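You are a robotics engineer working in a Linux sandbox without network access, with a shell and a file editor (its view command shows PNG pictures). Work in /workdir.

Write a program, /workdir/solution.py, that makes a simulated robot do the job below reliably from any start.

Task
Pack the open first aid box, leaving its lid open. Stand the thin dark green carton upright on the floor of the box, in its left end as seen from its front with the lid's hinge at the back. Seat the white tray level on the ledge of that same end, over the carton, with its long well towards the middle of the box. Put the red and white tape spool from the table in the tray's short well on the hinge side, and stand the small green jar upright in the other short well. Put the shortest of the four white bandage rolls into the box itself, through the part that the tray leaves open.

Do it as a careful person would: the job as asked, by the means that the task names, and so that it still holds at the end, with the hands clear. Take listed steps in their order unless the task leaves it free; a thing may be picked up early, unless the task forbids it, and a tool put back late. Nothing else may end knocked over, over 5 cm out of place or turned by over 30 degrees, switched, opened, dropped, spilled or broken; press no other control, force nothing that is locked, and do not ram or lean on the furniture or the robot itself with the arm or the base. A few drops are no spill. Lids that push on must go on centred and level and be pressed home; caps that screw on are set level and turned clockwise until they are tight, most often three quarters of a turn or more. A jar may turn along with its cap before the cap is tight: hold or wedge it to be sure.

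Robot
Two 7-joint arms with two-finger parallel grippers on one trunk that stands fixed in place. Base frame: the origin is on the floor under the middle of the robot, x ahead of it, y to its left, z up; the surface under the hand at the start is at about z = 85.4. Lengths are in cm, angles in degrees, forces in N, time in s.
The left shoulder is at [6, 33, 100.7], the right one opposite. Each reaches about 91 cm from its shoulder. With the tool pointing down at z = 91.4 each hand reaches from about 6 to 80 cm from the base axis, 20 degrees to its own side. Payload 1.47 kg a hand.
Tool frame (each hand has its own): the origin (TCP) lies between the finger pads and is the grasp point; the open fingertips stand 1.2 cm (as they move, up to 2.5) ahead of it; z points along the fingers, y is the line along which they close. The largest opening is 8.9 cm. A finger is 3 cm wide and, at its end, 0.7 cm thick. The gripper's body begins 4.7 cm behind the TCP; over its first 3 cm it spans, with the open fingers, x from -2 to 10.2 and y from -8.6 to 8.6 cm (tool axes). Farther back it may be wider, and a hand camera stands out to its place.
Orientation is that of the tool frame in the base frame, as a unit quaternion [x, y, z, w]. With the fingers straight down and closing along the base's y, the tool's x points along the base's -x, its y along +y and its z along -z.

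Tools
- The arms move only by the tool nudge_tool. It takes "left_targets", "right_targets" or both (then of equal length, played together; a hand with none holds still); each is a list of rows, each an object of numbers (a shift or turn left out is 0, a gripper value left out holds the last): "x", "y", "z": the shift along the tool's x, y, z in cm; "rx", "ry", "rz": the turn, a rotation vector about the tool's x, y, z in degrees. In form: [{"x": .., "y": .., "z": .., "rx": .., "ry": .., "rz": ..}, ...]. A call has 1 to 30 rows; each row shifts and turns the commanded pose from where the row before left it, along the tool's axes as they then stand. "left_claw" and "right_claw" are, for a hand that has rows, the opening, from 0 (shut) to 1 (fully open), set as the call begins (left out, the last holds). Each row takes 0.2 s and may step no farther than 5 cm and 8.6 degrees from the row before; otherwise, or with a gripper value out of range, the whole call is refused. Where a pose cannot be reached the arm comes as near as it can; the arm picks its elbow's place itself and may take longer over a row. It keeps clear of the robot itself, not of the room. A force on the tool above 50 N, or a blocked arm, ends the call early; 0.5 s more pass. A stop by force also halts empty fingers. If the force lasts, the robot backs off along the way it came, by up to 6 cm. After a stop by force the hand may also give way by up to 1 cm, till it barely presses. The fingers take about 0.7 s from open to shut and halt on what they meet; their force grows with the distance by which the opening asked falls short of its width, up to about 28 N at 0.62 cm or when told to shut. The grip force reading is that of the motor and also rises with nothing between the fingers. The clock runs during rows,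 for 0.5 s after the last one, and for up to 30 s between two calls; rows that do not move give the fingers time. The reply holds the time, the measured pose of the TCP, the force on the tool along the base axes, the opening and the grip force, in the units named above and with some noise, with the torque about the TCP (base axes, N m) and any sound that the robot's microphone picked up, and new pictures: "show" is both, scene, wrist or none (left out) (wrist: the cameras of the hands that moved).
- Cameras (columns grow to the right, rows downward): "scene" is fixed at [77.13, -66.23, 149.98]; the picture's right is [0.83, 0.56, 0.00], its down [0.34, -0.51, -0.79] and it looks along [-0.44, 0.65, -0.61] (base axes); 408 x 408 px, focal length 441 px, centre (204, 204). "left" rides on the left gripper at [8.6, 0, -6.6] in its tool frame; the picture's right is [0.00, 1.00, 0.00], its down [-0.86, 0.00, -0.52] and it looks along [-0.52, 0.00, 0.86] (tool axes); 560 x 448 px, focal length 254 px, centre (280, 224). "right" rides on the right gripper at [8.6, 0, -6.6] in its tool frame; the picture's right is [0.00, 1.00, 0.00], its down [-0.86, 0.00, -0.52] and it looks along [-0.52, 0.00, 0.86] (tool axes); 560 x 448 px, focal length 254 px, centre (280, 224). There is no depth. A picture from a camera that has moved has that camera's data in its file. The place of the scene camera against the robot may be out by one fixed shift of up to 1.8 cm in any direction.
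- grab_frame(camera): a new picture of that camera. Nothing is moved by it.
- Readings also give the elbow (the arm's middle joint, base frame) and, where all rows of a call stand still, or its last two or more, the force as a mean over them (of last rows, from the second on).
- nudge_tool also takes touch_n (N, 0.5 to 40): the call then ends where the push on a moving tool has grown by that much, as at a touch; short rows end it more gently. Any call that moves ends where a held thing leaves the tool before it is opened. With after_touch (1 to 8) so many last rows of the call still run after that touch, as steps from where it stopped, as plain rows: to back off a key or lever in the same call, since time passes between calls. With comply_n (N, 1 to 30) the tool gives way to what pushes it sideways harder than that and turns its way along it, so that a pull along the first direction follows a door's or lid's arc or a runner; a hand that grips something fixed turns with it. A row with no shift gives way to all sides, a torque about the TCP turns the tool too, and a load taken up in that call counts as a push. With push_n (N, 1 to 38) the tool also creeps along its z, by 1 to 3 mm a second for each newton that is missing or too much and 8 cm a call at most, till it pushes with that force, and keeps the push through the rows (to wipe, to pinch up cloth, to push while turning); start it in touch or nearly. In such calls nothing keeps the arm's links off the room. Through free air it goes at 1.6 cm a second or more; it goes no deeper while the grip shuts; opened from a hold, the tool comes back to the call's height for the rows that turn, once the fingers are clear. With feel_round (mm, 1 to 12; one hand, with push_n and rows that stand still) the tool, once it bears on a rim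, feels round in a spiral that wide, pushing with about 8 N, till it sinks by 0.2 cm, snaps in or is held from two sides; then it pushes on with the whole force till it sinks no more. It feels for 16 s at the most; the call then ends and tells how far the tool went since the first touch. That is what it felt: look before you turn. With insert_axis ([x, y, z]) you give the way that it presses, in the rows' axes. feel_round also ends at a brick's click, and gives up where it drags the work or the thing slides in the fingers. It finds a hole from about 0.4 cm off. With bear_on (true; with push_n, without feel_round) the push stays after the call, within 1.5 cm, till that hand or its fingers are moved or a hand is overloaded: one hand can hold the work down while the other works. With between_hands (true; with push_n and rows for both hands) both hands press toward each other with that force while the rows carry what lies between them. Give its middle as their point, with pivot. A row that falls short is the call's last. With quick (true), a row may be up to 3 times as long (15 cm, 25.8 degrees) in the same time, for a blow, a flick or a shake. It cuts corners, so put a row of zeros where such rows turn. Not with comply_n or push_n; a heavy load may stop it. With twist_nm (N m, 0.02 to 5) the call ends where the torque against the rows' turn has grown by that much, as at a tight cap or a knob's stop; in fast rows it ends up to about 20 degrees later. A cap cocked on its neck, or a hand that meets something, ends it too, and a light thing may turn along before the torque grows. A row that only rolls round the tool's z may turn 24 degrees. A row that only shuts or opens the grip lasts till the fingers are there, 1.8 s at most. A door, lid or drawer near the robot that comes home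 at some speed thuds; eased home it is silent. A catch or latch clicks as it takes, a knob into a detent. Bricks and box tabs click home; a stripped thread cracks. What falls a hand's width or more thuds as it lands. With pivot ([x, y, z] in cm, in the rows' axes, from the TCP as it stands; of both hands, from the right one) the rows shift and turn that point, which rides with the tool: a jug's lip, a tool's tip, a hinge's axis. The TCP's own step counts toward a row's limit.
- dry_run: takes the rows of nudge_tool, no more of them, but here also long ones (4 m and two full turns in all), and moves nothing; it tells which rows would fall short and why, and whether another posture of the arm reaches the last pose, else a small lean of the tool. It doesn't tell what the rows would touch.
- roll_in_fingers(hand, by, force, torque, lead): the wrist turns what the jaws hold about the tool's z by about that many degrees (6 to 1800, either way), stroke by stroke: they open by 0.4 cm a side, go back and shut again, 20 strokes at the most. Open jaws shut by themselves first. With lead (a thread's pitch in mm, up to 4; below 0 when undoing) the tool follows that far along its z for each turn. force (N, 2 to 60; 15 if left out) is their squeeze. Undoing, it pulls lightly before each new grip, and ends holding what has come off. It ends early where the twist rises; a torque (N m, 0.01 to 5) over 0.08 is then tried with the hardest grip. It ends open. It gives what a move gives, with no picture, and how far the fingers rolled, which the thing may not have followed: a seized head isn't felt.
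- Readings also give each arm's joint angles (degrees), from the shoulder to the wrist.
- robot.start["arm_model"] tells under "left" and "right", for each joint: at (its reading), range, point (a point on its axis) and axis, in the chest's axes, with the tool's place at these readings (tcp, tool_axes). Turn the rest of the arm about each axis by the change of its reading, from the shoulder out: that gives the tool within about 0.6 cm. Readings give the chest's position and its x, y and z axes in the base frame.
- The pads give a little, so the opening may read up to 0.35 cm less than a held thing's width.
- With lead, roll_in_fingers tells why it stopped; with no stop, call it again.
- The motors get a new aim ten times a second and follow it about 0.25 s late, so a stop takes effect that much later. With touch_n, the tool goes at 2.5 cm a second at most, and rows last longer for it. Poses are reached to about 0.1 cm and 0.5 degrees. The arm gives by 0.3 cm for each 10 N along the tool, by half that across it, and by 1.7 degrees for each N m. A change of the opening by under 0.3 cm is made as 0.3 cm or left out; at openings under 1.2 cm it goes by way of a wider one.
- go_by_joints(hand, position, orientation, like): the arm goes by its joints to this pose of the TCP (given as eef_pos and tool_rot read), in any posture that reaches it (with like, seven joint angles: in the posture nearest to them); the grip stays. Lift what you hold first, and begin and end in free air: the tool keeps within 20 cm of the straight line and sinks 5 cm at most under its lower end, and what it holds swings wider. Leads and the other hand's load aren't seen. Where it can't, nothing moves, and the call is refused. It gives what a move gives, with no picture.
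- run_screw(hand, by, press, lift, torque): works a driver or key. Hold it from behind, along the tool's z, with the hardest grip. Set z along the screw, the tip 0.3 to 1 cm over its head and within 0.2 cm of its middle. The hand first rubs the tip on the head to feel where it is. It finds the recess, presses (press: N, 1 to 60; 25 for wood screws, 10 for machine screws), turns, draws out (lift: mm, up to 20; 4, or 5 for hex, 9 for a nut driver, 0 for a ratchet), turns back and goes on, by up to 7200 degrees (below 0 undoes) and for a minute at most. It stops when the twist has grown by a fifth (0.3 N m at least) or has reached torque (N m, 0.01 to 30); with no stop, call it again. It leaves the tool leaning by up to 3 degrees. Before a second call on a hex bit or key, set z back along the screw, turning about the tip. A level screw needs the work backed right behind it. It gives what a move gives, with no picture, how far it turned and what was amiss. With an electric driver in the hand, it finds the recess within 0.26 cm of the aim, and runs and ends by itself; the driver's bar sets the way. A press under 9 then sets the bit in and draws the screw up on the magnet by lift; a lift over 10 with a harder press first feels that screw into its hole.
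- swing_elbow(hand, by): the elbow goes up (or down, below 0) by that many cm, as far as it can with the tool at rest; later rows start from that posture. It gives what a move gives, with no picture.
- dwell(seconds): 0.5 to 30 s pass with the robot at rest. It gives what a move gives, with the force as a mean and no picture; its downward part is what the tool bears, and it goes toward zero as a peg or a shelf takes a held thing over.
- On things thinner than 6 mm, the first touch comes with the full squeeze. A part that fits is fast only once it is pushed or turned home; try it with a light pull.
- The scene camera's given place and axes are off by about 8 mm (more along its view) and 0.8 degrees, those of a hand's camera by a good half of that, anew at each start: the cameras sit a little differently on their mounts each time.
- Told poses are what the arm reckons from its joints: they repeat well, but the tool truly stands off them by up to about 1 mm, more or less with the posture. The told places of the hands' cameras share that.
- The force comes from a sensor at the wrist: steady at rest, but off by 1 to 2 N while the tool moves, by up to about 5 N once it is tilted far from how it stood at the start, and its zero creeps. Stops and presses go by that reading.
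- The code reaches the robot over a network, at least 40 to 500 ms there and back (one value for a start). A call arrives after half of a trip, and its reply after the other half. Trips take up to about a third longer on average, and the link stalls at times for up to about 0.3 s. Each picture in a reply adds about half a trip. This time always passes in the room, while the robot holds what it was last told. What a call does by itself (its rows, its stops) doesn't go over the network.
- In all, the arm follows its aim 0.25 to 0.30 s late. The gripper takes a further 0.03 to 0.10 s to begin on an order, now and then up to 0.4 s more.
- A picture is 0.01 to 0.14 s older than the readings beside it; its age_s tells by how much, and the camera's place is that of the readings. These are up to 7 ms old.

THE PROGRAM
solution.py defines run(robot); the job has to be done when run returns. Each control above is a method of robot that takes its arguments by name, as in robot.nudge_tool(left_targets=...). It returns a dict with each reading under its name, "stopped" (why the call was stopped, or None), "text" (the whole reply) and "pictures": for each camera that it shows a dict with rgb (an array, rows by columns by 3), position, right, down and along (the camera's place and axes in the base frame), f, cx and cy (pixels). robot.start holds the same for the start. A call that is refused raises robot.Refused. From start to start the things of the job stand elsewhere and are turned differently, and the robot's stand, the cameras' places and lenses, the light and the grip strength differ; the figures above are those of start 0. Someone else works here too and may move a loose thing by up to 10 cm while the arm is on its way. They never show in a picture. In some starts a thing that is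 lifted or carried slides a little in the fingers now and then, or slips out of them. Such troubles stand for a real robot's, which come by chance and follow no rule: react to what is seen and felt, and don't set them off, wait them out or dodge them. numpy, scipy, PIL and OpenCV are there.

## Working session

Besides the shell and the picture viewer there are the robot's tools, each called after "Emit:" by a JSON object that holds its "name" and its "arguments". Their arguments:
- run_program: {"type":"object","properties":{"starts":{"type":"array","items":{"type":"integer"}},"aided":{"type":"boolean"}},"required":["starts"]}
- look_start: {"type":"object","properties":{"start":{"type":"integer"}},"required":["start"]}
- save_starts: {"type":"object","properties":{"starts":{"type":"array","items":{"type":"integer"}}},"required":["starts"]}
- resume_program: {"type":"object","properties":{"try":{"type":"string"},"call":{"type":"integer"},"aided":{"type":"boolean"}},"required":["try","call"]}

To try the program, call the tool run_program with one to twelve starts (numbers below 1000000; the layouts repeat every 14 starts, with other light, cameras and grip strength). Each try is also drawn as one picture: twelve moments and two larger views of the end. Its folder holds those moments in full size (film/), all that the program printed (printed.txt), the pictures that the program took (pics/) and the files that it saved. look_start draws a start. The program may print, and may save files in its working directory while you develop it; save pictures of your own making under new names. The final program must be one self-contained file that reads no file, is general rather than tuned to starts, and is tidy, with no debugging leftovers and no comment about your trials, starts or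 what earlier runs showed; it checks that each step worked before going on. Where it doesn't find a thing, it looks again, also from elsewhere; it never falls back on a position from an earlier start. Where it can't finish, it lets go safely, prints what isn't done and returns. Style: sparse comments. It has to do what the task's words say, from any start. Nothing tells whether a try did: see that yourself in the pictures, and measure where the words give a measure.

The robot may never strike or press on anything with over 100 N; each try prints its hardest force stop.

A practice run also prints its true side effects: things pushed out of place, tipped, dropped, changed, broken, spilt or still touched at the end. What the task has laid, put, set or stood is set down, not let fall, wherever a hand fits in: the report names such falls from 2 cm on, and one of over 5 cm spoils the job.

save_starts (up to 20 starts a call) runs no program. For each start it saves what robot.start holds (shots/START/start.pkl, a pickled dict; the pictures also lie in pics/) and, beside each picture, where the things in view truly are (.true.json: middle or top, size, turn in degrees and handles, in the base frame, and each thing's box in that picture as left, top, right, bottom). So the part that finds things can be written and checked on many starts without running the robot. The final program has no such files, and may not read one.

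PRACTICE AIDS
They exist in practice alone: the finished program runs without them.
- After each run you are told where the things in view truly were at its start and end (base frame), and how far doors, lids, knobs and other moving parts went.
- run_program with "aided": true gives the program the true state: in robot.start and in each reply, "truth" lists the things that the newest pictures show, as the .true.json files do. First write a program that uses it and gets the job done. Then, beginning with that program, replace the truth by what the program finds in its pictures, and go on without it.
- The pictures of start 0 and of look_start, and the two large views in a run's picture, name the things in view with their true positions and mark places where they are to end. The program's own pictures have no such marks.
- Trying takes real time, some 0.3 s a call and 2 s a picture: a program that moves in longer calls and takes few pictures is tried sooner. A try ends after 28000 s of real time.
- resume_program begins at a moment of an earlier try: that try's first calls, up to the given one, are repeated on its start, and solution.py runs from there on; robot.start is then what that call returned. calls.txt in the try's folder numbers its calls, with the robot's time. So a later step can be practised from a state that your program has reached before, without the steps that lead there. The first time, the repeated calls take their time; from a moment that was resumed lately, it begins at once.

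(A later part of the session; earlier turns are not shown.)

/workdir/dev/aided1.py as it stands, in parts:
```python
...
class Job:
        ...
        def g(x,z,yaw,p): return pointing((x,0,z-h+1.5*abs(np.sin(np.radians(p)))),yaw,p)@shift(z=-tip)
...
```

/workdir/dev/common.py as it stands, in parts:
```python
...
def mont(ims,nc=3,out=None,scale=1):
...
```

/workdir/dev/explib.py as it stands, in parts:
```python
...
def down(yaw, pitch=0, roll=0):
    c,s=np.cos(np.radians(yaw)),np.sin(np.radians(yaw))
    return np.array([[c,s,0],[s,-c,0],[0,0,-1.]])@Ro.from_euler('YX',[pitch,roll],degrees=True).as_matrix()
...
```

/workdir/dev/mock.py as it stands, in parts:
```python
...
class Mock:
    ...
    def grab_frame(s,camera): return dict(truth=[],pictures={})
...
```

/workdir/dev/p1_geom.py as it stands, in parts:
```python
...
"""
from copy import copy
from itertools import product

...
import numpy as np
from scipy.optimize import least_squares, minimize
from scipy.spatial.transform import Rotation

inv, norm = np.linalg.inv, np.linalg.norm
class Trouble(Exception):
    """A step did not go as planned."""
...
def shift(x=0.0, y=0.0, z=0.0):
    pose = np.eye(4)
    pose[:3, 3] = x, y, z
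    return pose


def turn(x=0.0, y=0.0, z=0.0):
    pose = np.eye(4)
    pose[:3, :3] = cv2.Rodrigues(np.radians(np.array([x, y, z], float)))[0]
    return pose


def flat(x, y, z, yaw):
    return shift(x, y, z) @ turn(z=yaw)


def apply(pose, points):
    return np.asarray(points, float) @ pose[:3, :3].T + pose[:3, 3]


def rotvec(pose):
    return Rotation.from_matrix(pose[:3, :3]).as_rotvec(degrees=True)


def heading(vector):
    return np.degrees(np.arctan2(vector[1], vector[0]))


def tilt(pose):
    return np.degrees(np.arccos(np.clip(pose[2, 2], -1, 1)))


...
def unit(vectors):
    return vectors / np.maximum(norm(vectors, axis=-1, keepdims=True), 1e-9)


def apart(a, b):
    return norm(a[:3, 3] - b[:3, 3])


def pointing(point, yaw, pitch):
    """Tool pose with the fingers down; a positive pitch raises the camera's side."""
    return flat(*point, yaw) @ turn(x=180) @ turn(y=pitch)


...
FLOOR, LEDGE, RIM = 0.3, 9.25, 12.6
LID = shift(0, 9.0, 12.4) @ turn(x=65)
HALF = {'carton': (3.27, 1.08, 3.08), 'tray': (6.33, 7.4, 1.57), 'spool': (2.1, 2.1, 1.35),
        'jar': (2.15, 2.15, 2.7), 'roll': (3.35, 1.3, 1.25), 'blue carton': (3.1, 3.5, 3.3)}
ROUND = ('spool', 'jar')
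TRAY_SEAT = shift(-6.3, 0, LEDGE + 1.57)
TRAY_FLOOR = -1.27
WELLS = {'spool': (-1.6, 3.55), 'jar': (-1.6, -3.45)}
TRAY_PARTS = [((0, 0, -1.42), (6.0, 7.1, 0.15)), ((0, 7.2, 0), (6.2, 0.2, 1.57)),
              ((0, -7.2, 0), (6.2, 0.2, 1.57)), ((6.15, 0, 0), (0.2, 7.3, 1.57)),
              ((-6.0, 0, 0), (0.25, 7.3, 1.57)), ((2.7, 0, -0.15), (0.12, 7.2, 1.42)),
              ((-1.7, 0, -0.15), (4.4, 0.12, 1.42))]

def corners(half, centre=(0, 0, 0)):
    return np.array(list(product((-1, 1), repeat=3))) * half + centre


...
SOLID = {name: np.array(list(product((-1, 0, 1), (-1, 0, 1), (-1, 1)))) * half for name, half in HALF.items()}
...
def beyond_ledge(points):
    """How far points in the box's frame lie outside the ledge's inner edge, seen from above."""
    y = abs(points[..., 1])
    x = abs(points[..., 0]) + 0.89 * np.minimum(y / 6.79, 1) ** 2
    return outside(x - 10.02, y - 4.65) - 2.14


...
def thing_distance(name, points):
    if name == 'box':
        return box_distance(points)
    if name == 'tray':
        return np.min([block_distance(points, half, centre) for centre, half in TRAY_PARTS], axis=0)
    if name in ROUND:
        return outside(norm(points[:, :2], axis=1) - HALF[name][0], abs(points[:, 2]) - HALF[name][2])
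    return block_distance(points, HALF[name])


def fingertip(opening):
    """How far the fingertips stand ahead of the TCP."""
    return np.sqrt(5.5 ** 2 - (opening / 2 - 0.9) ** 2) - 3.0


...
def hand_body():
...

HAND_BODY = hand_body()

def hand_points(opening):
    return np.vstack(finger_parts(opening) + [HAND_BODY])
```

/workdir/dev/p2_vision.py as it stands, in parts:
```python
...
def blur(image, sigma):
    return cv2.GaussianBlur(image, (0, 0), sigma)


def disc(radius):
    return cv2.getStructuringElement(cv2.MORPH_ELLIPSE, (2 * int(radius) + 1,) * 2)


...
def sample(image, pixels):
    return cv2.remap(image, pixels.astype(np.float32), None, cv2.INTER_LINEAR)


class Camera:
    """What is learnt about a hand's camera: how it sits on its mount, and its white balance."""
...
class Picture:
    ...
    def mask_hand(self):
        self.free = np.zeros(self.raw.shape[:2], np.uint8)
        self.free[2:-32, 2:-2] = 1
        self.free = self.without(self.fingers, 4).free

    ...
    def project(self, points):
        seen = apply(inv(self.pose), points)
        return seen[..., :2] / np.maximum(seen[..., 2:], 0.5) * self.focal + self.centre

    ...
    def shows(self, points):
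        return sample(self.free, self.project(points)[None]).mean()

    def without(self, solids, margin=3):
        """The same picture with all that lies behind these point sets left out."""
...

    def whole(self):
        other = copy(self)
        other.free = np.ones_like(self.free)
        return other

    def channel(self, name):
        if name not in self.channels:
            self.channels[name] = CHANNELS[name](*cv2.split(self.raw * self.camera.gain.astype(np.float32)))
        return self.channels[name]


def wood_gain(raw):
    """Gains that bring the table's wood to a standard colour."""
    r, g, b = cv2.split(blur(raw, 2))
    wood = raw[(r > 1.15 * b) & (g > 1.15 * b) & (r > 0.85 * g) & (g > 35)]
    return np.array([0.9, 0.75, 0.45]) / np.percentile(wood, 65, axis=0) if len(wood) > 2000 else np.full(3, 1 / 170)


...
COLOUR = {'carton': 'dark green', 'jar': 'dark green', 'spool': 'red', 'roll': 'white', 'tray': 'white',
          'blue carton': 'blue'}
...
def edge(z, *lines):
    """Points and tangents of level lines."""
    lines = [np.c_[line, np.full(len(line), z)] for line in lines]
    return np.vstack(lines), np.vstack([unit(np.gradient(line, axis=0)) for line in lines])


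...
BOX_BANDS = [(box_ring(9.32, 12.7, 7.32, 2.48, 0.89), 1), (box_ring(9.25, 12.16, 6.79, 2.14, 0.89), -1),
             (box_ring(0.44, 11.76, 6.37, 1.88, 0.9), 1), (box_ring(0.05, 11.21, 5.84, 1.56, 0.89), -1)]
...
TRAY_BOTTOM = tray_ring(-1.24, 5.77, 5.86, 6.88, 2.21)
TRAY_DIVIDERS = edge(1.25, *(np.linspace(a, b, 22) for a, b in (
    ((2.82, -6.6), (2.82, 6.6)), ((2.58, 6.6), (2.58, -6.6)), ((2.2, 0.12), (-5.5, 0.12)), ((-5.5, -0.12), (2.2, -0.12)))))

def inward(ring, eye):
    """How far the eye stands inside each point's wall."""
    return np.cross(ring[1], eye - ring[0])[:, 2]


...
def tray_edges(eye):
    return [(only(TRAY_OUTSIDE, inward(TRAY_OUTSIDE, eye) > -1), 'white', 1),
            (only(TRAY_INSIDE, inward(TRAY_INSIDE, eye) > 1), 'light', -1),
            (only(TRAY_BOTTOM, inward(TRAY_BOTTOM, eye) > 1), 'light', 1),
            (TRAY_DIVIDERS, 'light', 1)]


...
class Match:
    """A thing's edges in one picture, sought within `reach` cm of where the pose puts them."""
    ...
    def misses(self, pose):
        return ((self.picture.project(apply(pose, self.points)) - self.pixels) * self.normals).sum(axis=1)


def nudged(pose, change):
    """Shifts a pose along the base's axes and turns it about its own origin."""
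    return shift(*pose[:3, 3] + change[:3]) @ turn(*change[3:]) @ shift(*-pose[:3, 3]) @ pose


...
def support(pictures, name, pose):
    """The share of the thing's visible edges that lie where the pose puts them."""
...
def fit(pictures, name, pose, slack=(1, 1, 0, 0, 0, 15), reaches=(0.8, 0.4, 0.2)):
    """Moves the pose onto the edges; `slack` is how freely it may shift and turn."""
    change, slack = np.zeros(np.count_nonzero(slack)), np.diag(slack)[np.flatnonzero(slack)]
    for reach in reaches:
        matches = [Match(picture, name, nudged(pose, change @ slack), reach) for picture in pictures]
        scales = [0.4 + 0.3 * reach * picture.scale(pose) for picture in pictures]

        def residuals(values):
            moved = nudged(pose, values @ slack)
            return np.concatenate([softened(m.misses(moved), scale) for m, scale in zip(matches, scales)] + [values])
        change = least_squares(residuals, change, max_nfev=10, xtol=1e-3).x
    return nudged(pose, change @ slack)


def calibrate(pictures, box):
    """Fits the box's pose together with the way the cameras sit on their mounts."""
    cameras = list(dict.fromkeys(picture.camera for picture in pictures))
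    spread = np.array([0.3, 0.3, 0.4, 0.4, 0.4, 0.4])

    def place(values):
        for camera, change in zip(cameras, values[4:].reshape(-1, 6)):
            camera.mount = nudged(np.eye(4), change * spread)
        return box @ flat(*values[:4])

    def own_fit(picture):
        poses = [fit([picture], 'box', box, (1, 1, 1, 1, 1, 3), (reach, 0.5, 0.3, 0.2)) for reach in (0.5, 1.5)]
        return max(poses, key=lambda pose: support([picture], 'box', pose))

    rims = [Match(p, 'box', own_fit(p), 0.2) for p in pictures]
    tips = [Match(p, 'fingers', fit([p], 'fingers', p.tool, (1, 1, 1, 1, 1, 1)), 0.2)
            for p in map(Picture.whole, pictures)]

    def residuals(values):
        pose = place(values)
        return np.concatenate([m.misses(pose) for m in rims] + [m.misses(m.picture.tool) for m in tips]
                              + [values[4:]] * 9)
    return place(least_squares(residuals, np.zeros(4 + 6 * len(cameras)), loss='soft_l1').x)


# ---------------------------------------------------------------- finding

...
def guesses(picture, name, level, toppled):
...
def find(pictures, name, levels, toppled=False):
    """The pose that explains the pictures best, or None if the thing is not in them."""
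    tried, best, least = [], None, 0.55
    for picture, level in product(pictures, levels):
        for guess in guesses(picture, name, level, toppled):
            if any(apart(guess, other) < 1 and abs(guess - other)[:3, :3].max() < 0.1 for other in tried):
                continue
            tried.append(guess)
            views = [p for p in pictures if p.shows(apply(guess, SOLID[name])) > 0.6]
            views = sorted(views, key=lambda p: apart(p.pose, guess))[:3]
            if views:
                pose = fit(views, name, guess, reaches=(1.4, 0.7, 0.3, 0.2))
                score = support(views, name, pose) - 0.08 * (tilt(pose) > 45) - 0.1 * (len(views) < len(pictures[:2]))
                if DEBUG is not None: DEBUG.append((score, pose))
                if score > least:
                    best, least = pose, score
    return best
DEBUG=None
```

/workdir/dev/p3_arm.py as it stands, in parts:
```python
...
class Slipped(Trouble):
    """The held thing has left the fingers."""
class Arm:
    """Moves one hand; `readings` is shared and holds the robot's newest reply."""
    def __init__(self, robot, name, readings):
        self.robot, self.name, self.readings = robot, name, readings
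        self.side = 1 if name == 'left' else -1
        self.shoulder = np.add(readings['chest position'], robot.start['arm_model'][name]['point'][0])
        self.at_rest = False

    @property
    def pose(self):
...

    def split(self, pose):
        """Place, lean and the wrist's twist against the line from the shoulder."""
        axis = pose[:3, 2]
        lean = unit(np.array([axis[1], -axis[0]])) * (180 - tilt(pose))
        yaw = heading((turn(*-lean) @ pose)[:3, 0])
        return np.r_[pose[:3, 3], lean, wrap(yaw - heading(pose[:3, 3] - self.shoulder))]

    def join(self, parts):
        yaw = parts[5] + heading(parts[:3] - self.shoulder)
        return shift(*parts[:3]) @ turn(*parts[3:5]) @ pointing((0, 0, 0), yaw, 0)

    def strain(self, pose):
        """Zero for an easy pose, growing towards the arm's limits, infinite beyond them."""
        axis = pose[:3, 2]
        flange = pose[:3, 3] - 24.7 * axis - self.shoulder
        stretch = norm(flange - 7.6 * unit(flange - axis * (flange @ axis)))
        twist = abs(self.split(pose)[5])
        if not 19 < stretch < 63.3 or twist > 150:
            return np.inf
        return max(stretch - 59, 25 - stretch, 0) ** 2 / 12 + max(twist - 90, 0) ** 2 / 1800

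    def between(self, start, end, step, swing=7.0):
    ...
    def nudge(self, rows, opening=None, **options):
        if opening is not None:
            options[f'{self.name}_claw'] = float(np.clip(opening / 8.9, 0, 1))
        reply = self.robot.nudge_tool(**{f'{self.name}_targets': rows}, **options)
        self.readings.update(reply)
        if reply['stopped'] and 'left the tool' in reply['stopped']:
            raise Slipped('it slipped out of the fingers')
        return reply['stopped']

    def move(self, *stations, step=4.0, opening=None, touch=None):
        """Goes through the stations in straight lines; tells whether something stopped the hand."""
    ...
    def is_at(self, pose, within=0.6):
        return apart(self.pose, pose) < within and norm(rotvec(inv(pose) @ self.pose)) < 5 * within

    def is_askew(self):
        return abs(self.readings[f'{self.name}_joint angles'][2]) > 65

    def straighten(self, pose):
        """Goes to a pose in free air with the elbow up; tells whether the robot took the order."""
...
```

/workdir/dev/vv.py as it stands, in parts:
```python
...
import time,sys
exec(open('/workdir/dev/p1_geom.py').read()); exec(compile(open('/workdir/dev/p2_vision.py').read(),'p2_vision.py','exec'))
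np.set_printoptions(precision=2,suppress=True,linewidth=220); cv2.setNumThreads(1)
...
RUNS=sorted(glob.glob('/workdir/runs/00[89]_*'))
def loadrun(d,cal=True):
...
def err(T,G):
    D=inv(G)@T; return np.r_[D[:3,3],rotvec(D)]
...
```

```bash
cd /workdir/dev; python3 - <<'E'
s=open('p2_vision.py').read()
a=s.index("TRAY_DIVIDERS = "); b=s.index("\n\ndef inward(")
s=s[:a]+'''TRAY_CROSS_WALL = edge(1.32, np.linspace((2.76, -6.6), (2.76, 6.6), 22), np.linspace((2.55, 6.6), (2.55, -6.6), 22))
TRAY_MIDDLE_WALL = edge(1.12, np.linspace((2.2, 0.13), (-5.5, 0.13), 18), np.linspace((-5.5, -0.13), (2.2, -0.13), 18))
'''+s[b:]
s=s.replace("(TRAY_DIVIDERS, 'light', 1)]","(TRAY_CROSS_WALL, 'light', 1), (TRAY_MIDDLE_WALL, 'light', 1)]")
open('p2_vision.py','w').write(s)
E
cat > t11.py <<'E'
from vv import *
from collections import defaultdict
R=defaultdict(list); rng=np.random.default_rng(0); ims=[]
for d in RUNS:
    ps,C=loadrun(d); z=ps[0].B[2,3]
    for p in ps:
        n=p.tag.split()[0]; sol=lambda *ns:[apply(p.P[k],SOLID[k]) for k in ns]
        if p.tag=='tray down': G=p.P[n]; ih=inv(p.tool)@fit([p],n,shift(z=z+1.57-G[2,3])@G)
        if p.tag in('tray hover','tray low','tray after'):
            T0=p.tool@ih if p.tag!='tray after' else p.B@TRAY_SEAT
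            F=[fit([p],n,shift(z=-s)@T0,(.3,.3,.7,2,2,1),(.6,.3,.2)) for s in(0,.7,1.4)]; S=[support([p],n,T) for T in F]; T=F[np.argmax(S)]
            R[p.tag].append(np.r_[err(T,p.P[n]),max(S)])
        if 'hover' in p.tag or 'after' in p.tag or p.tag=='end':
            q=p.without(sol(*HALF)); T=fit([q],'box',p.B@flat(*rng.normal(0,.2,2),0,rng.normal(0,1)))
            R['box@'+p.tag].append(np.r_[err(T,p.P['box'])[:3],err(T,p.B)[3:],support([q],'box',T)])
            if n in('spool','jar','end'):
                q=p.without(sol('spool','jar')); T=fit([q],'tray',p.B@TRAY_SEAT,reaches=(.4,.2))
                R['tray@'+p.tag].append(np.r_[err(T,p.P['tray']),support([q],'tray',T)])
        if p.tag in('carton after','spool after','jar after'):
            T=find([p],n,[z+.3,z+9.55],True)
            R['find '+p.tag].append(np.r_[(T-p.P[n])[:3,3],tilt(T),0,0,support([p],n,T)] if T is not None else np.ones(7)*9)
        if p.tag=='end' or p is ps[3]:
            u,v=np.meshgrid(np.arange(0,13,.1),np.arange(7,-7,-.1)); uv=p.project(apply(p.B,np.dstack([u,v,u*0+1.6])))
            t=sample(p.channel('tint'),uv); ims.append(np.clip((blur(t,2)-np.median(t))*1500+80,0,255).astype('u1'))
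for k,v in R.items(): v=np.array(v); print(f'{k:18}',abs(v).max(0)[:6],np.sort(v[:,6])[[0,1,7]])
mont(ims,10,'v/a.png')
E
python3 t11.py
```

```text
box@carton hover   [0.09 0.1  0.11 0.   0.   0.25] [0.93 0.95 0.96]
box@carton after   [0.08 0.08 0.11 0.   0.   0.23] [0.92 0.94 0.96]
find carton after  [0.12 0.1  0.13 0.   0.   0.  ] [0.95 1.   1.  ]
tray hover         [0.13 0.12 0.17 0.87 1.11 0.44] [0.65 0.69 0.74]
box@tray hover     [0.48 0.33 0.11 0.   0.   2.63] [0.57 0.59 0.96]
tray low           [0.12 0.12 0.14 1.05 1.42 0.25] [0.64 0.68 0.75]
tray after         [0.14 0.07 0.2  0.81 0.62 0.52] [0.69 0.71 0.76]
box@tray after     [0.19 0.1  0.11 0.   0.   0.15] [0.72 0.77 0.9 ]
box@spool hover    [0.21 0.13 0.11 0.   0.   1.88] [0.63 0.73 0.87]
tray@spool hover   [0.14 0.28 0.13 0.   0.   1.21] [0.41 0.42 0.57]
box@spool after    [0.24 0.12 0.11 0.   0.   0.3 ] [0.79 0.82 0.89]
tray@spool after   [0.23 0.17 0.13 0.   0.   0.84] [0.49 0.54 0.61]
find spool after   [0.13 0.08 0.11 0.   0.   0.  ] [1. 1. 1.]
box@jar hover      [0.09 0.12 0.11 0.   0.   0.54] [0.87 0.9  0.94]
tray@jar hover     [0.13 0.12 0.13 0.   0.   0.36] [0.65 0.65 0.73]
box@jar after      [0.08 0.12 0.11 0.   0.   0.24] [0.88 0.88 0.92]
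tray@jar after     [0.12 0.12 0.13 0.   0.   0.36] [0.61 0.63 0.72]
find jar after     [0.08 0.1  0.15 0.   0.   0.  ] [0.73 0.75 0.86]
box@roll hover     [0.1  0.09 0.11 0.   0.   0.12] [0.84 0.85 0.87]
box@roll after     [0.1  0.09 0.11 0.   0.   0.12] [0.85 0.85 0.86]
box@end            [0.12 0.1  0.11 0.   0.   0.15] [0.88 0.94 0.95]
tray@end           [0.12 0.09 0.13 0.   0.   0.31] [0.76 0.81 0.85]
```

View /workdir/dev/v/a.png

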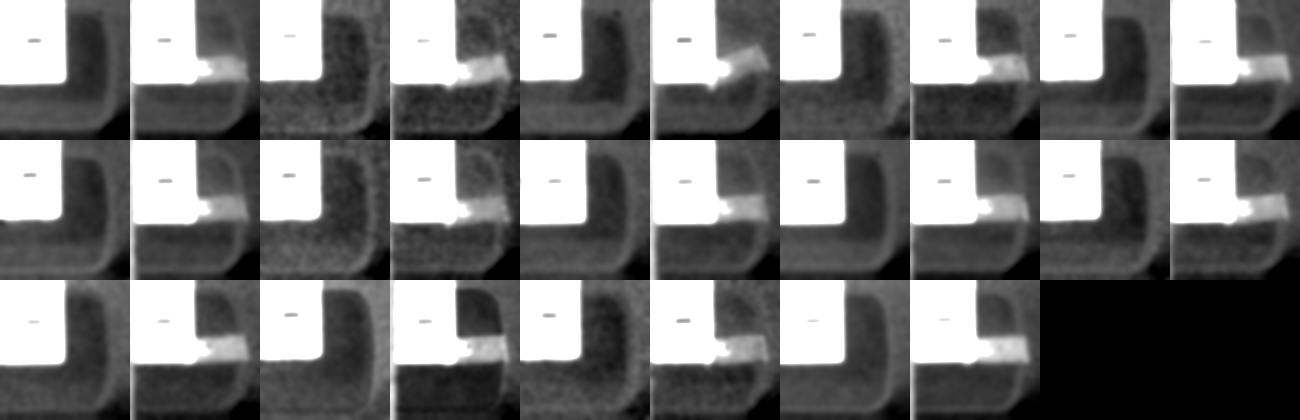

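```bash
cd /workdir/dev; grep -h ^depth ../runs/00[89]_*/printed.txt | awk '{printf "%.2f/%.2f ", $2,$4; if (NR%5==0) print ""}' | head -14
python3 - <<'E'
s=open('p1_geom.py').read()
s=s.replace("from copy import copy\n","from collections import namedtuple\nfrom copy import copy\n").replace("least_squares, minimize\n","least_squares\nfrom scipy.spatial import cKDTree\n")
a=s.index("TRAY_PARTS = "); b=s.index("\n\ndef corners")
s=s[:a]+'''TRAY_WALLS = [((0, 7.2, 0), (6.2, 0.2, 1.57)), ((0, -7.2, 0), (6.2, 0.2, 1.57)),
              ((6.15, 0, 0), (0.2, 7.3, 1.57)), ((-6.0, 0, 0), (0.25, 7.3, 1.57)),
              ((2.65, 0, -0.15), (0.12, 7.2, 1.42)), ((-1.7, 0, -0.2), (4.4, 0.12, 1.37))]
'''+s[b:]
s=s.replace("in TRAY_PARTS]","in TRAY_WALLS]")
open('p1_geom.py','w').write(s)

s=open('p2_vision.py').read()
s=s.replace("                if DEBUG is not None: DEBUG.append((score, pose))\n","").replace("DEBUG=None\n","")
a=s.index("def calibrate("); b=s.index("# ---------------------------------------------------------------- finding")
s=s[:a]+'''def best_fit(pictures, name, poses, slack, reaches=(0.6, 0.3, 0.2)):
    """Support and pose of the best of several fits."""
    fits = [fit(pictures, name, pose, slack, reaches) for pose in poses]
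    return max(((support(pictures, name, pose), pose) for pose in fits), key=lambda result: result[0])


def calibrate(camera, pictures, box):
    """Fits the box's pose together with the way the camera sits on its mount."""
    rims, tips = [], []
    for picture in pictures:
        nearby = [box @ shift(x, y) for x, y in ((0, 0), (0.8, 0.8), (0.8, -0.8), (-0.8, 0.8), (-0.8, -0.8))]
        rims.append(Match(picture, 'box', best_fit([picture], 'box', nearby, (1, 1, 1, 1, 1, 3))[1], 0.2))
        picture.free[:] = 1
        tips.append(Match(picture, 'fingers', fit([picture], 'fingers', picture.tool, np.ones(6)), 0.2))

    def residuals(values):
        camera.mount = nudged(np.eye(4), values[4:])
        return np.concatenate([m.misses(box @ flat(*values[:4])) for m in rims]
                              + [m.misses(m.picture.tool) for m in tips] + [3 * values[4:]] * 9)
    values = least_squares(residuals, np.zeros(10), loss='soft_l1').x
    camera.mount = nudged(np.eye(4), values[4:])
    for picture in pictures:
        picture.mask_hand()
    return box @ flat(*values[:4])


'''+s[b:]
a=s.index("    def whole(self)"); b=s.index("    def channel(self")
s=s[:a]+s[b:]
s+='''

def shade(pictures, channel, points):
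    return np.mean([sample(p.channel(channel), p.project(points)[None]) for p in pictures])


def hinge_at_back(pictures, box):
    """Turns the box's frame towards the lid, which has the red handle."""
    handle = apply(LID, list(product(np.arange(-6, 6, 0.3), np.arange(3, 10, 0.3), [-4.3])))
    turned = box @ turn(z=180)
    gain = shade(pictures, 'red', apply(turned, handle)) - shade(pictures, 'red', apply(box, handle))
    return turned if gain > 0.06 else box


def top_by_print(pictures, carton):
    """Turns a lying carton's frame so that z points to its top, where the first white line of print is."""
    line = list(product(np.arange(-1.5, 1.6, 0.1), [1.1], np.arange(1.8, 2.4, 0.1)))
    return max((carton @ turn(y=angle) for angle in range(0, 360, 90)),
               key=lambda pose: shade(pictures, 'light', apply(pose, line)))


def plan_grid(pose, length, width, step):
    x, y = np.meshgrid(np.arange(-length, length, step), np.arange(-width, width, step))
    return apply(pose, np.dstack([x, y, np.zeros_like(x)]))


def roll_on_floor(picture, box):
    """Where a roll lies in the box, or None; it is bluer than the floor, through which the table shows."""
    grid = plan_grid(box @ shift(z=FLOOR + HALF['roll'][2]), 11.6, 6.2, 0.2)
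    pixels = picture.project(grid)
    seen = sample(picture.free & ~picture.without([apply(box, BOX_BANDS[1][0][0])], 0).free, pixels) > 0
    if seen.sum() < 500:
        return None
    tint = sample(blur(picture.channel('tint'), 2), pixels)
    bluer = (seen & (tint > np.percentile(tint[seen], 35) + 0.04)).astype(np.uint8)
    points = grid[cv2.morphologyEx(bluer, cv2.MORPH_OPEN, disc(4)) > 0]
    if len(points) < 120:
        return None
    return flat(*points.mean(axis=0), heading(np.linalg.eigh(np.cov(points[:, :2].T))[1][:, 1]))


def white_clutter(pictures, name, pose, table):
    """Points in the white things that lie around this one."""
    grid = plan_grid(shift(*pose[:2, 3], table + 1.3), 12, 12, 0.4)
    white = np.min([sample(p.channel('white'), p.project(grid)) for p in pictures], axis=0) > 0.6
    points = grid[cv2.erode(white.astype(np.uint8), disc(2)) > 0]
    return cKDTree(points[thing_distance(name, apply(inv(pose), points)) > 1.8])
'''
open('p2_vision.py','w').write(s)

s=open('p3_arm.py').read()
s=s.replace("        self.at_rest = False\n\n    @property","        self.camera = Camera()\n\n    @property",1).replace("        self.at_rest = False\n","")
s=s.replace('''    def split(self''','''    def picture(self):
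        shot = self.robot.grab_frame(camera=self.name)['pictures'][self.name]
        return Picture(shot, self.camera, self.pose, self.opening)

    def split(self''')
s=s.replace('''        return max(stretch - 59, 25 - stretch, 0) ** 2 / 12 + max(twist - 90, 0) ** 2 / 1800
''','''        return max(stretch - 59, 25 - stretch, across - 16, 0) ** 2 / 12 + max(twist - 90, 0) ** 2 / 1800
''').replace('''        twist = abs(self.split(pose)[5])
        if not 19 < stretch < 63.3 or twist > 150:''','''        twist, across = abs(self.split(pose)[5]), -self.side * pose[1, 3]
        if not 19 < stretch < 63.3 or twist > 150 or across > 24:''')
open('p3_arm.py','w').write(s)
E
cat > p4_job.py <<'E'


# ---------------------------------------------------------------- scene

class Scene:
    """Where the things were last seen."""

    def __init__(self):
        self.table = 85.4
        self.things = {}
        self.clutter = cKDTree(np.zeros((0, 3)))

    def in_box(self, name):
        return inv(self.things['box']) @ self.things[name]

    def is_over(self, name, point):
        return (abs(apply(inv(self.things[name]), point)[:2]) < SOLID[name][:, :2].max(axis=0)).all()

    def levels(self, point):
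        """Heights on which a thing may rest, that under the point first."""
        tops = {name: self.things[name][2, 3] + top for name, top in
                (('tray', TRAY_FLOOR), ('blue carton', HALF['blue carton'][2]), ('box', FLOOR)) if name in self.things}
        under = [top for name, top in tops.items() if self.is_over(name, point)]
        return [max(under, default=self.table), self.table, *tops.values()]

    def hiding(self, pictures, names):
        solids = [apply(self.things[name], SOLID[name]) for name in names if name in self.things]
        return [picture.without(solids) for picture in pictures]

    def clearance(self, points, ignore=None):
        return min((thing_distance(name, apply(inv(pose), points)).min()
                    for name, pose in self.things.items() if name != ignore), default=np.inf)

    def follow_box(self, pictures):
        """Tells whether the box is seen; if it has moved, its contents go with it."""
        box, pictures = self.things['box'], self.hiding(pictures, HALF)
        before = support(pictures, 'box', box)
        after, pose = best_fit(pictures, 'box', [box], (0.3, 0.3, 0, 0, 0, 1))
        if after < 0.7:
            others = [g for picture in pictures for g in guesses(picture, 'box', self.table, False)]
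            others = [g if g[:3, 0] @ box[:3, 0] > 0 else g @ turn(z=180) for g in others if apart(g, box) < 13]
            after, pose = best_fit(pictures, 'box', [pose] + others, (1, 1, 0, 0, 0, 5))
        if after > max(before + 0.06, 0.7):
            for name, thing in [item for item in self.things.items() if self.is_over('box', item[1][:3, 3])]:
                self.things[name] = pose @ inv(box) @ thing
        return max(before, after) > 0.5

    def sight(self, name, pictures):
        """Updates a thing from the pictures; tells whether they show it."""
        box = self.things['box']
        last = self.things.get(name, np.eye(4))
        if self.is_over('box', last[:3, 3]):
            self.follow_box(pictures)
            box, last = self.things['box'], self.things[name]
        if COLOUR[name] == 'white':
            pose = find(self.hiding(pictures, ['box']), name, [self.table])
        else:
            pose = find(pictures, name, self.levels(last[:3, 3]), toppled=True)
        if name == 'tray':
            starts = [start @ shift(z=z) for start in (box @ TRAY_SEAT, last) for z in (0, 1.5, 3)]
            score, loose = best_fit(self.hiding(pictures, ROUND), name, starts, (1, 1, 1, 6, 6, 3), (0.9, 0.5, 0.3, 0.2))
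            if score > (0.55 if pose is None else support(pictures, name, pose) + 0.1):
                pose = loose
        if name == 'roll' and pose is None:
            lying = [roll_on_floor(p, box) for p in self.hiding(pictures, ('tray', 'blue carton', 'jar'))]
            pose = next((pose for pose in lying if pose is not None), None)
        if pose is None:
            return False
        self.things[name] = top_by_print(pictures, pose) if name == 'carton' and tilt(pose) > 45 else pose
        self.clutter = white_clutter(self.hiding(pictures, ('box', 'tray')), name, pose, self.table)
        return True

    def is_packed(self, name):
        pose = self.in_box(name)
        if name == 'roll':
            return beyond_ledge(pose[:3, 3]) < 0 and pose[2, 3] < LEDGE
        if name == 'tray':
            off = inv(TRAY_SEAT) @ pose
            return (abs(off[:3, 3]) < (0.7, 0.5, 0.45)).all() and norm(rotvec(off)) < 3.5
        if name == 'carton':
            return tilt(pose) < 10 and (abs(pose[:3, 3] - CARTON_PLACE) < (2.5, 2.5, 0.7)).all()
        pose = inv(self.things['tray']) @ self.things[name]
        return tilt(pose) < 10 and (abs(pose[:3, 3] - WELLS[name]) < (2.5, 1.6, 0.7)).all()


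# ---------------------------------------------------------------- planning

Grip = namedtuple('Grip', 'width approach hold release')
GRIPS = {'carton': Grip(2.2, 5.5, 1.55, 2.9), 'tray': Grip(0.28, 3.0, 0, 2.0), 'spool': Grip(4.1, 6.5, 3.4, 4.8),
         'jar': Grip(4.2, 7.0, 3.4, 4.95), 'roll': Grip(2.2, 3.0, 1.3, 2.9)}
LYING_CARTON_GRIP = Grip(6.55, 8.6, 6.05, 7.6)
ROLL_SLOPE = 30


def grip_for(name, pose):
    return LYING_CARTON_GRIP if name == 'carton' and tilt(pose) > 45 else GRIPS[name]


def sine(angle):
    return abs(np.sin(np.radians(angle)))


def grasps(name, pose):
    """Tool poses from which to take the thing."""
    back = shift(z=-fingertip(grip_for(name, pose).width))
    if tilt(pose) > 45:
        # Taken at a slant from its top's side, it can be stood up by a quarter turn.
        options = []
        for top, lean in product([pose[:3, 2]] + [-pose[:3, 2]] * (name == 'spool'), (35, 42, 48, 55)):
            tips = pose[:3, 3] + (0, 0, max(0.4 + 1.5 * sine(lean) - HALF[name][1], -0.5))
            tips += top * max(0.6 + 1.5 * sine(90 - lean) - HALF[name][2], -0.3)
            options += [pointing(tips, heading(-top), lean) @ back, pointing(tips, heading(top), -lean) @ back]
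        return options
    x, height, yaws, pitches = {'carton': (0, 3.4, (0, 180), (0, 10, 20, -10, 30)),
                                'tray': (0, 0.7, (0, 180), (0, 10, -10, 20)),
                                'spool': (0, 0.35, range(0, 360, 15), (10, 20, 30)),
                                'jar': (0, 0.8, range(0, 360, 15), (10, 20, 30)),
                                'roll': (-0.5, 0.3, (0, 180), (ROLL_SLOPE + 10,))}[name]
    return [pose @ turn(z=yaw) @ pointing((x, 0, height + 1.5 * sine(pitch) - HALF[name][2]), 0, pitch) @ back
            for yaw, pitch in product(yaws, pitches)]


def goals(scene, name, in_hand, spot):
    """Poses in which the thing may be let go: on that spot of the table or, with none, where it belongs."""
    facing = turn(z=-heading(np.cross(in_hand[1, :3], (0, 0, -1))))
    box = scene.things['box']
    if spot is not None:
        return [flat(*spot, scene.table + HALF[name][2], yaw) for yaw in range(0, 360, 15)]
    if name == 'carton':
        return [box @ flat(*CARTON_PLACE, yaw) @ facing for yaw in (0, 20, -20, 40)]
    if name == 'tray':
        return [box @ TRAY_SEAT @ shift(0.15)]
    if name == 'roll':
        # Lowered nose first, so that the hand's knuckles and camera stay clear of the ledge and rim.
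        return [box @ flat(x, y, FLOOR + 2.3, yaw) @ turn(y=ROLL_SLOPE) @ facing
                for x, y, yaw in product((7.4, 8.1, 8.6), np.arange(-3.2, 3.3, 0.4), range(-48, 49, 8))]
    return [scene.things['tray'] @ flat(*WELLS[name], yaw) @ facing for yaw in (90, 75, 105, -90)]


def hover(scene, name, tool, in_hand):
    """The tool's pose above a place, with the load clear of the box's rim or of the things on the table."""
    height = RIM + 2 if scene.is_over('box', (tool @ in_hand)[:3, 3]) else 8.5
    return shift(z=scene.table + height - apply(tool @ in_hand, SOLID[name])[:, 2].min()) @ tool


def crowding(scene, name, points, wanted):
    """The cost of bringing these points straight down between the other things."""
    room = scene.clearance(np.vstack([points + (0, 0, z) for z in (0, 2, 4, 7)]), name)
    return 2 * max(wanted - room, 0) ** 2 if room > -0.3 else np.inf


def tool_cost(scene, arm, name, tool, opening, above):
    cost = arm.strain(tool) + arm.strain(above)
    if cost == np.inf:
        return cost
    points = apply(tool, hand_points(opening))
    return cost + crowding(scene, name, points, 1.5) if points[:, 2].min() > scene.table + 0.1 else np.inf


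def plan_release(scene, arm, name, grip, in_hand, spot):
    """Cost and tool pose of the best way to set the thing down."""
    best = np.inf, None
    for goal in goals(scene, name, in_hand, spot):
        tool = goal @ inv(in_hand)
        cost = tool_cost(scene, arm, name, tool, grip.release, hover(scene, name, tool, in_hand))
        if cost < best[0] and (name != 'tray' or spot is not None):
            cost += crowding(scene, name, apply(goal, SOLID[name]), 0.4)
        if cost < best[0]:
            best = cost, tool
    return best


def plan_grasp(scene, arms, name, spot):
    """The arm and tool pose that suit both taking the thing and setting it down; the first arm is preferred."""
    pose, options = scene.things[name], []
    grip = grip_for(name, pose)
    for arm, tool in product(arms, grasps(name, pose)):
        cost = tool_cost(scene, arm, name, tool, grip.approach, shift(z=8) @ tool)
        cost += 0.5 * max(2 - scene.clutter.query(apply(tool, hand_points(grip.approach)))[0].min(), 0) ** 2
        cost += (180 - tilt(tool)) / 100 + abs(arm.split(tool)[5]) / 500 + 2 * (arm is not arms[0])
        options.append((cost, arm, tool))
    least, best = np.inf, None
    for cost, arm, tool in sorted(options, key=lambda option: option[0]):
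        if cost < least:
            cost += plan_release(scene, arm, name, grip, inv(tool) @ pose, spot)[0]
        if cost < least:
            least, best = cost, (arm, tool)
    return best


def plan_route(scene, arm, goal, points, ignore):
    """Stations of the lowest way to the goal on which these points of the tool pass over everything."""
    best = -np.inf, None
    for height, detour in product(np.arange(8, 40, 1.5), (0, 8)):
        stations = [shift(z=max(scene.table + height - pose[2, 3], 0)) @ pose for pose in (arm.pose, goal)]
        if detour:
            stations.insert(1, shift(-detour) @ arm.join((arm.split(stations[0]) + arm.split(stations[1])) / 2))
        path = stations[:1] + [pose for a, b in zip(stations, stations[1:]) for pose in arm.between(a, b, 2.5, 10)]
        swept = np.vstack([apply(pose, points) for pose in path])
        room = min(scene.clearance(swept, ignore), swept[:, 2].min() - scene.table - 5.5, 2.5)
        score = room - 0.01 * (height + detour) - 1.5 * (max(map(arm.strain, path[1:])) == np.inf)
        if score > best[0]:
            best = score, stations + [goal]
        if score > 1.6:
            break
    return best[1]


def plan_view(scene, arm, point, offset, twists):
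    """Cost and tool pose for looking at the point from about that offset."""
    best, out = (np.inf, None), unit((point - arm.shoulder) * (1, 1, 0))
    for back, twist in product((0, 3, 6, 9, 12, 16, 20, 26), twists):
        ray = offset - back * out
        axis = np.cross((0, 0, 1), ray)
        tool = (shift(*point + ray) @ turn(*unit(axis) * heading((ray[2], norm(axis))))
                @ pointing((0, 0, 0), heading(out) + twist, 15) @ shift(-8.7, 0, 6.6))
        cost = 2 * arm.strain(tool) + back / 5 + abs(twist - twists[0]) / 50
        points = apply(tool, hand_points(OPEN))
        if cost < best[0] and scene.clearance(points) > 2.5 and points[:, 2].min() > scene.table + 9:
            best = cost, tool
    return best


# ---------------------------------------------------------------- the job

ORDER = ('carton', 'tray', 'spool', 'jar', 'roll')
CLOSE_VIEWS = [((1, 2, 24), (-8, -3, 24)), ((-4, 15, 21), (-4, -15, 21)), ((-17, 0, 21), (0, 0, 35))]
WIDE_VIEWS = (0, 0, 35), (-12, 0, 33)


class Job:
    def __init__(self, robot):
        readings = dict(robot.start)
        self.troubles = Trouble, robot.Refused
        self.arm, self.idle = Arm(robot, 'right', readings), Arm(robot, 'left', readings)
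        self.scene = Scene()
        self.spots = {}
        self.held = self.grip = self.in_hand = None

    # moving

    def travel(self, goal, opening=None):
        arm = self.arm
        points = hand_points(max(arm.opening, opening or 0))
        if self.held:
            points = np.vstack([points, apply(self.in_hand, SOLID[self.held])])
        for _ in range(2):
            if arm.move(*plan_route(self.scene, arm, goal, points, self.held),
                        step=2.2 if self.held else 4, opening=opening):
                raise Trouble('the arm was stopped on its way')
            if arm.is_at(goal):
                return
        raise Trouble('the arm fell short')

    def withdraw(self):
        """Lifts the hand straight up until it has room to open."""
        for height in range(0, 22, 2):
            pose = shift(z=height) @ self.arm.pose
            points = apply(pose, np.vstack([hand_points(OPEN), hand_points(self.arm.opening)]))
            lowest = RIM if self.scene.things and self.scene.is_over('box', pose[:3, 3]) else 6
            if self.scene.clearance(points) > 1.5 and points[:, 2].min() > self.scene.table + lowest + 1:
                break
        if height:
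            self.arm.move(pose, step=2)

    def rest_pose(self, arm):
        return pointing((33, 40 * arm.side, self.scene.table + 29), -20 * arm.side, 0)

    def park(self):
        self.travel(self.rest_pose(self.arm), OPEN)
        if self.arm.is_askew():
            self.arm.straighten(self.rest_pose(self.arm))

    def use(self, arm):
        if arm is not self.arm:
            self.park()
            self.arm, self.idle = self.idle, self.arm

    # looking

    def look(self, point, offsets):
        """Pictures of the point, taken with the arm that gets there more easily."""
        plans = {arm: [plan_view(self.scene, arm, point, np.array(offset), (0, 45, -45)) for offset in offsets]
                 for arm in (self.arm, self.idle)}
        self.use(min(plans, key=lambda arm: sum(min(cost, 9) for cost, _ in plans[arm]) + 3 * (arm is self.idle)))
        pictures = []
        for _, tool in plans[self.arm]:
            if tool is not None:
                self.travel(tool, OPEN)
                pictures.append(self.arm.picture())
        return pictures

    def study_box(self):
        """Finds the box and calibrates this arm's camera on it; returns the pictures."""
        arm, scene = self.arm, self.scene
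        for x, y in ((45, 12), (38, 0), (42, 28)):
            self.travel(pointing((x, y * arm.side, scene.table + 39), 0, 30), OPEN)
            pictures = [arm.picture()]
            arm.camera.gain = wood_gain(pictures[0].raw)
            score, box = best_fit(pictures, 'box', guesses(pictures[0], 'box', scene.table, False), (1, 1, 1, 0, 0, 3))
            if score < 0.55:
                continue
            scene.things['box'] = box = hinge_at_back(pictures, box)
            for twist, back in ((70, 0), (0, 9), (-70, 0)):
                _, tool = plan_view(scene, arm, apply(box, (0, 0, 10)), np.array([-back, 0, 28]), [twist * arm.side])
                if tool is not None:
                    self.travel(tool)
                    pictures.append(arm.picture())
            box = calibrate(arm.camera, pictures, box)
            if min(support([picture], 'box', box) for picture in pictures) > 0.55:
                scene.things['box'], scene.table = box, box[2, 3]
                return pictures
        raise Trouble('the box was not found')

    def survey(self):
        for arm in (self.idle, self.arm):
            if not arm.straighten(self.rest_pose(arm)):
                arm.move(self.rest_pose(arm))
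        pictures = self.study_box()
        self.use(self.idle)
        pictures += self.study_box()
        scene = self.scene
        found = {name: find(scene.hiding(pictures, ['box']), name, [scene.table]) for name in ORDER}
        found['blue carton'] = find(pictures, 'blue carton', [scene.table + FLOOR])
        scene.things.update({name: pose for name, pose in found.items() if pose is not None})

    def locate(self, name):
        """Looks where the thing was last, then from other sides, then over the whole table."""
        scene = self.scene
        looks = [(scene.things[name][:3, 3], offsets) for offsets in CLOSE_VIEWS] if name in scene.things else []
        looks += [(np.array([x, y, scene.table]), WIDE_VIEWS) for y, x in product((20, -5, -30), (38, 58))]
        for point, offsets in looks:
            pictures = self.look(point, offsets)
            if pictures and scene.sight(name, pictures):
                return
        raise Trouble('it was not found')

    def follow(self, name, within):
        """Refines the thing's pose from where the hand is."""
        before, pictures = self.scene.things[name], [self.arm.picture()]
        spin = 0 if name in ROUND and tilt(before) < 45 else 3
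        score, pose = best_fit(pictures, name, [before], (0.3, 0.3, 0, 0, 0, spin))
        if score < 0.4 or apart(pose, before) > within:
            raise Trouble('it is no longer where it was seen')
        self.scene.things[name] = pose
        return pose

    # handling

    def pick(self, name, tool):
        arm, pose = self.arm, self.scene.things[name]
        grip, grasp = grip_for(name, pose), inv(pose) @ tool
        self.travel(shift(z=7) @ tool, grip.approach)
        tool = self.follow(name, 1.2) @ grasp
        arm.move(shift(z=5) @ tool, tool, step=1, touch=6)
        if not arm.is_at(tool, 0.5):
            raise Trouble('the fingers met something on the way down')
        pose = self.follow(name, 0.8)
        arm.grip(grip.hold)
        self.held, self.grip, self.in_hand = name, grip, inv(grasp)
        self.in_hand[[0, 2], 3] = (inv(arm.pose) @ pose)[[0, 2], 3]
        self.check_hold()

    def check_hold(self):
        if self.arm.squeeze < 3 or not self.grip.width / 2 < self.arm.opening < self.grip.width + 0.6:
            raise Slipped('it is not between the fingers')

    def review(self):
        """Checks the box, and how the tray hangs in the fingers, before going in."""
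        scene, pictures = self.scene, [self.arm.picture()]
        pose = self.arm.pose @ self.in_hand
        if self.held == 'tray':
            score, seen = best_fit(pictures, 'tray', [shift(z=-z) @ pose for z in (0, 0.7, 1.4)], (0.3, 0.3, 0.7, 2, 2, 1))
            if score > 0.45:
                pose, self.in_hand = seen, inv(self.arm.pose) @ seen
        scene.things[self.held] = pose
        if not scene.follow_box(pictures):
            raise Trouble('the box is no longer where it was seen')

    def go_above(self, spot):
        _, tool = plan_release(self.scene, self.arm, self.held, self.grip, self.in_hand, spot)
        if tool is None:
            raise Trouble('there is no way to set it down')
        above = hover(self.scene, self.held, tool, self.in_hand)
        if not self.arm.is_at(above, 0.3):
            self.travel(above)
        self.check_hold()
        return above, tool

    def set_down(self, spot=None):
        arm = self.arm
        above, tool = self.go_above(spot)
        if spot is None:
            self.review()
            above, tool = self.go_above(spot)
        arm.move(above, shift(z=1.4) @ tool, step=1, touch=4)
        # An early touch counts only if it is felt a second time.
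        for _ in range(2):
            if arm.pose[2, 3] - tool[2, 3] > 0.4:
                arm.move(shift(z=-0.5) @ tool, step=0.17, touch=2.5)
        if arm.pose[2, 3] - tool[2, 3] > 1.8:
            raise Trouble('it met something on the way down')
        self.let_go()

    def let_go(self):
        self.scene.things[self.held] = self.arm.pose @ self.in_hand
        self.held = None
        self.arm.grip(max(self.grip.release, self.arm.opening + 0.6))
        self.withdraw()

    def recover(self, trouble):
        """Leaves the hand empty and in free air; what it still holds goes back on the table."""
        name = self.held
        if name and not isinstance(trouble, Slipped):
            try:
                self.set_down(self.spots[name])
            except Slipped:
                pass
        if self.held:
            point = (self.arm.pose @ self.in_hand)[:3, 3]
            self.let_go()
            self.scene.things[name][2, 3] = self.scene.levels(point)[name == 'tray'] + HALF[name][2]
        self.withdraw()

    def attempt(self, name):
        scene = self.scene
        pose = scene.things[name]
        on_table = not scene.is_over('box', pose[:3, 3])
        if on_table or name not in self.spots:
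            self.spots[name] = pose[:2, 3]
        # What has toppled, or cannot be taken in a way that fits into the box, is first stood on the table anew.
        for spot in [None] * bool(tilt(pose) < 45) + [self.spots[name]]:
            plan = plan_grasp(scene, (self.arm, self.idle), name, spot)
            if plan:
                self.use(plan[0])
                self.pick(name, plan[1])
                return self.set_down(spot)
        raise Trouble('the hand cannot get at it')

    def pack(self, name, attempts=6):
        """Works on the thing until it is seen in its place."""
        for left in range(attempts, -1, -1):
            try:
                if self.arm.is_askew():
                    self.park()
                self.locate(name)
                if self.scene.is_packed(name):
                    return
                if left:
                    self.attempt(name)
            except self.troubles as trouble:
                print(f'{name}: {trouble}')
                self.recover(trouble)
        raise Trouble(f'the {name} could not be packed')

    def finish(self):
        """Lowers what is still held until it touches, and takes the hand away."""
        try:
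            if self.held:
                self.arm.move(shift(z=self.scene.table + 3 - self.arm.pose[2, 3]) @ self.arm.pose, step=0.3, touch=3)
                self.let_go()
            self.withdraw()
            self.park()
        except self.troubles as trouble:
            print(f'The hand could not be taken away: {trouble}')

    def run(self):
        to_do = list(ORDER)
        try:
            self.survey()
            for name in ORDER:
                self.pack(name)
                to_do.remove(name)
            pictures = self.look(self.scene.things['tray'][:3, 3], CLOSE_VIEWS[0])
            to_do = [name for name in ('tray', *ROUND)
                     if not (self.scene.sight(name, pictures) and self.scene.is_packed(name))]
            for name in list(to_do):
                self.pack(name)
                to_do.remove(name)
        except self.troubles as trouble:
            print(f'Stopped: {trouble}')
        self.finish()
        print(f'Not packed: {", ".join(to_do)}' if to_do else 'The box is packed.')


def run(robot):
    Job(robot).run()
E
python3 - <<'E'
s=open('/workdir/dev/p1_geom.py').read()
s=s.replace("WELLS = {'spool': (-1.6, 3.55), 'jar': (-1.6, -3.45)}","CARTON_PLACE = -6.3, 0, FLOOR + HALF['carton'][2]\nWELLS = {'spool': (-1.6, 3.55, TRAY_FLOOR + HALF['spool'][2]), 'jar': (-1.6, -3.45, TRAY_FLOOR + HALF['jar'][2])}")
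s=s.replace("HAND_BODY = hand_body()","HAND_BODY, OPEN = hand_body(), 8.9")
open('/workdir/dev/p1_geom.py','w').write(s)
s=open('/workdir/dev/p3_arm.py').read().replace("opening / 8.9","opening / OPEN"); open('/workdir/dev/p3_arm.py','w').write(s)
s=open('/workdir/dev/p2_vision.py').read()
s=s.replace("np.min([sample(p.channel('white'), p.project(grid)) for p in pictures], axis=0) > 0.6","np.min([sample(p.channel('white') * p.free, p.project(grid)) for p in pictures], axis=0) > 0.6").replace("points)) > 1.8])","points)) > 0.5])")
open('/workdir/dev/p2_vision.py','w').write(s)
s=open('/workdir/dev/vv.py').read()
s=s.replace("exec(open('/workdir/dev/p1_geom.py').read()); exec(compile(open('/workdir/dev/p2_vision.py').read(),'p2_vision.py','exec'))","for f_ in('p1_geom','p2_vision','p3_arm','p4_job'): exec(compile(open(f'/workdir/dev/{f_}.py').read(),f'/workdir/dev/{f_}.py','exec'))")
open('/workdir/dev/vv.py','w').write(s)
E
```

```text
0.06/0.86 -0.14/3.41 0.03/0.35 -0.01/0.28 -0.35/0.66 
-0.05/0.86 0.03/3.41 0.01/0.35 0.51/0.27 -0.32/0.63 
-0.03/0.86 0.06/3.41 0.04/0.35 -0.08/0.27 -0.47/0.03 
0.06/0.74 -0.08/3.41 0.07/0.35 0.48/0.28 -0.36/0.57 
0.92/0.86 -0.10/3.41 0.00/0.35 0.30/0.28 -0.36/0.57 
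-0.02/0.86 -0.13/3.41 0.09/0.35 0.09/0.27 -0.45/0.55 
0.05/0.86 -0.07/3.41 0.11/0.35 0.04/0.27 -0.44/0.64 
0.04/0.74 -0.07/3.41 0.00/0.35 0.47/0.27 -0.41/0.53 
0.14/0.74 0.01/3.41 0.05/0.35 0.00/0.27 -0.37/0.63 
-0.03/0.74 0.04/3.41 0.05/0.35 0.73/0.27 -0.38/0.56 
0.57/0.74 0.02/3.41 -0.02/0.35 -0.02/0.28 -0.46/0.66 
0.08/0.34 0.65/3.41 -0.05/0.35 -0.01/0.28 -0.40/0.56 
-0.03/0.86 -0.03/3.41 0.04/0.35 0.06/0.28 -0.43/0.55 
0.00/0.86 -0.01/3.41 0.01/0.35 -0.07/0.27 -0.44/0.63 
```

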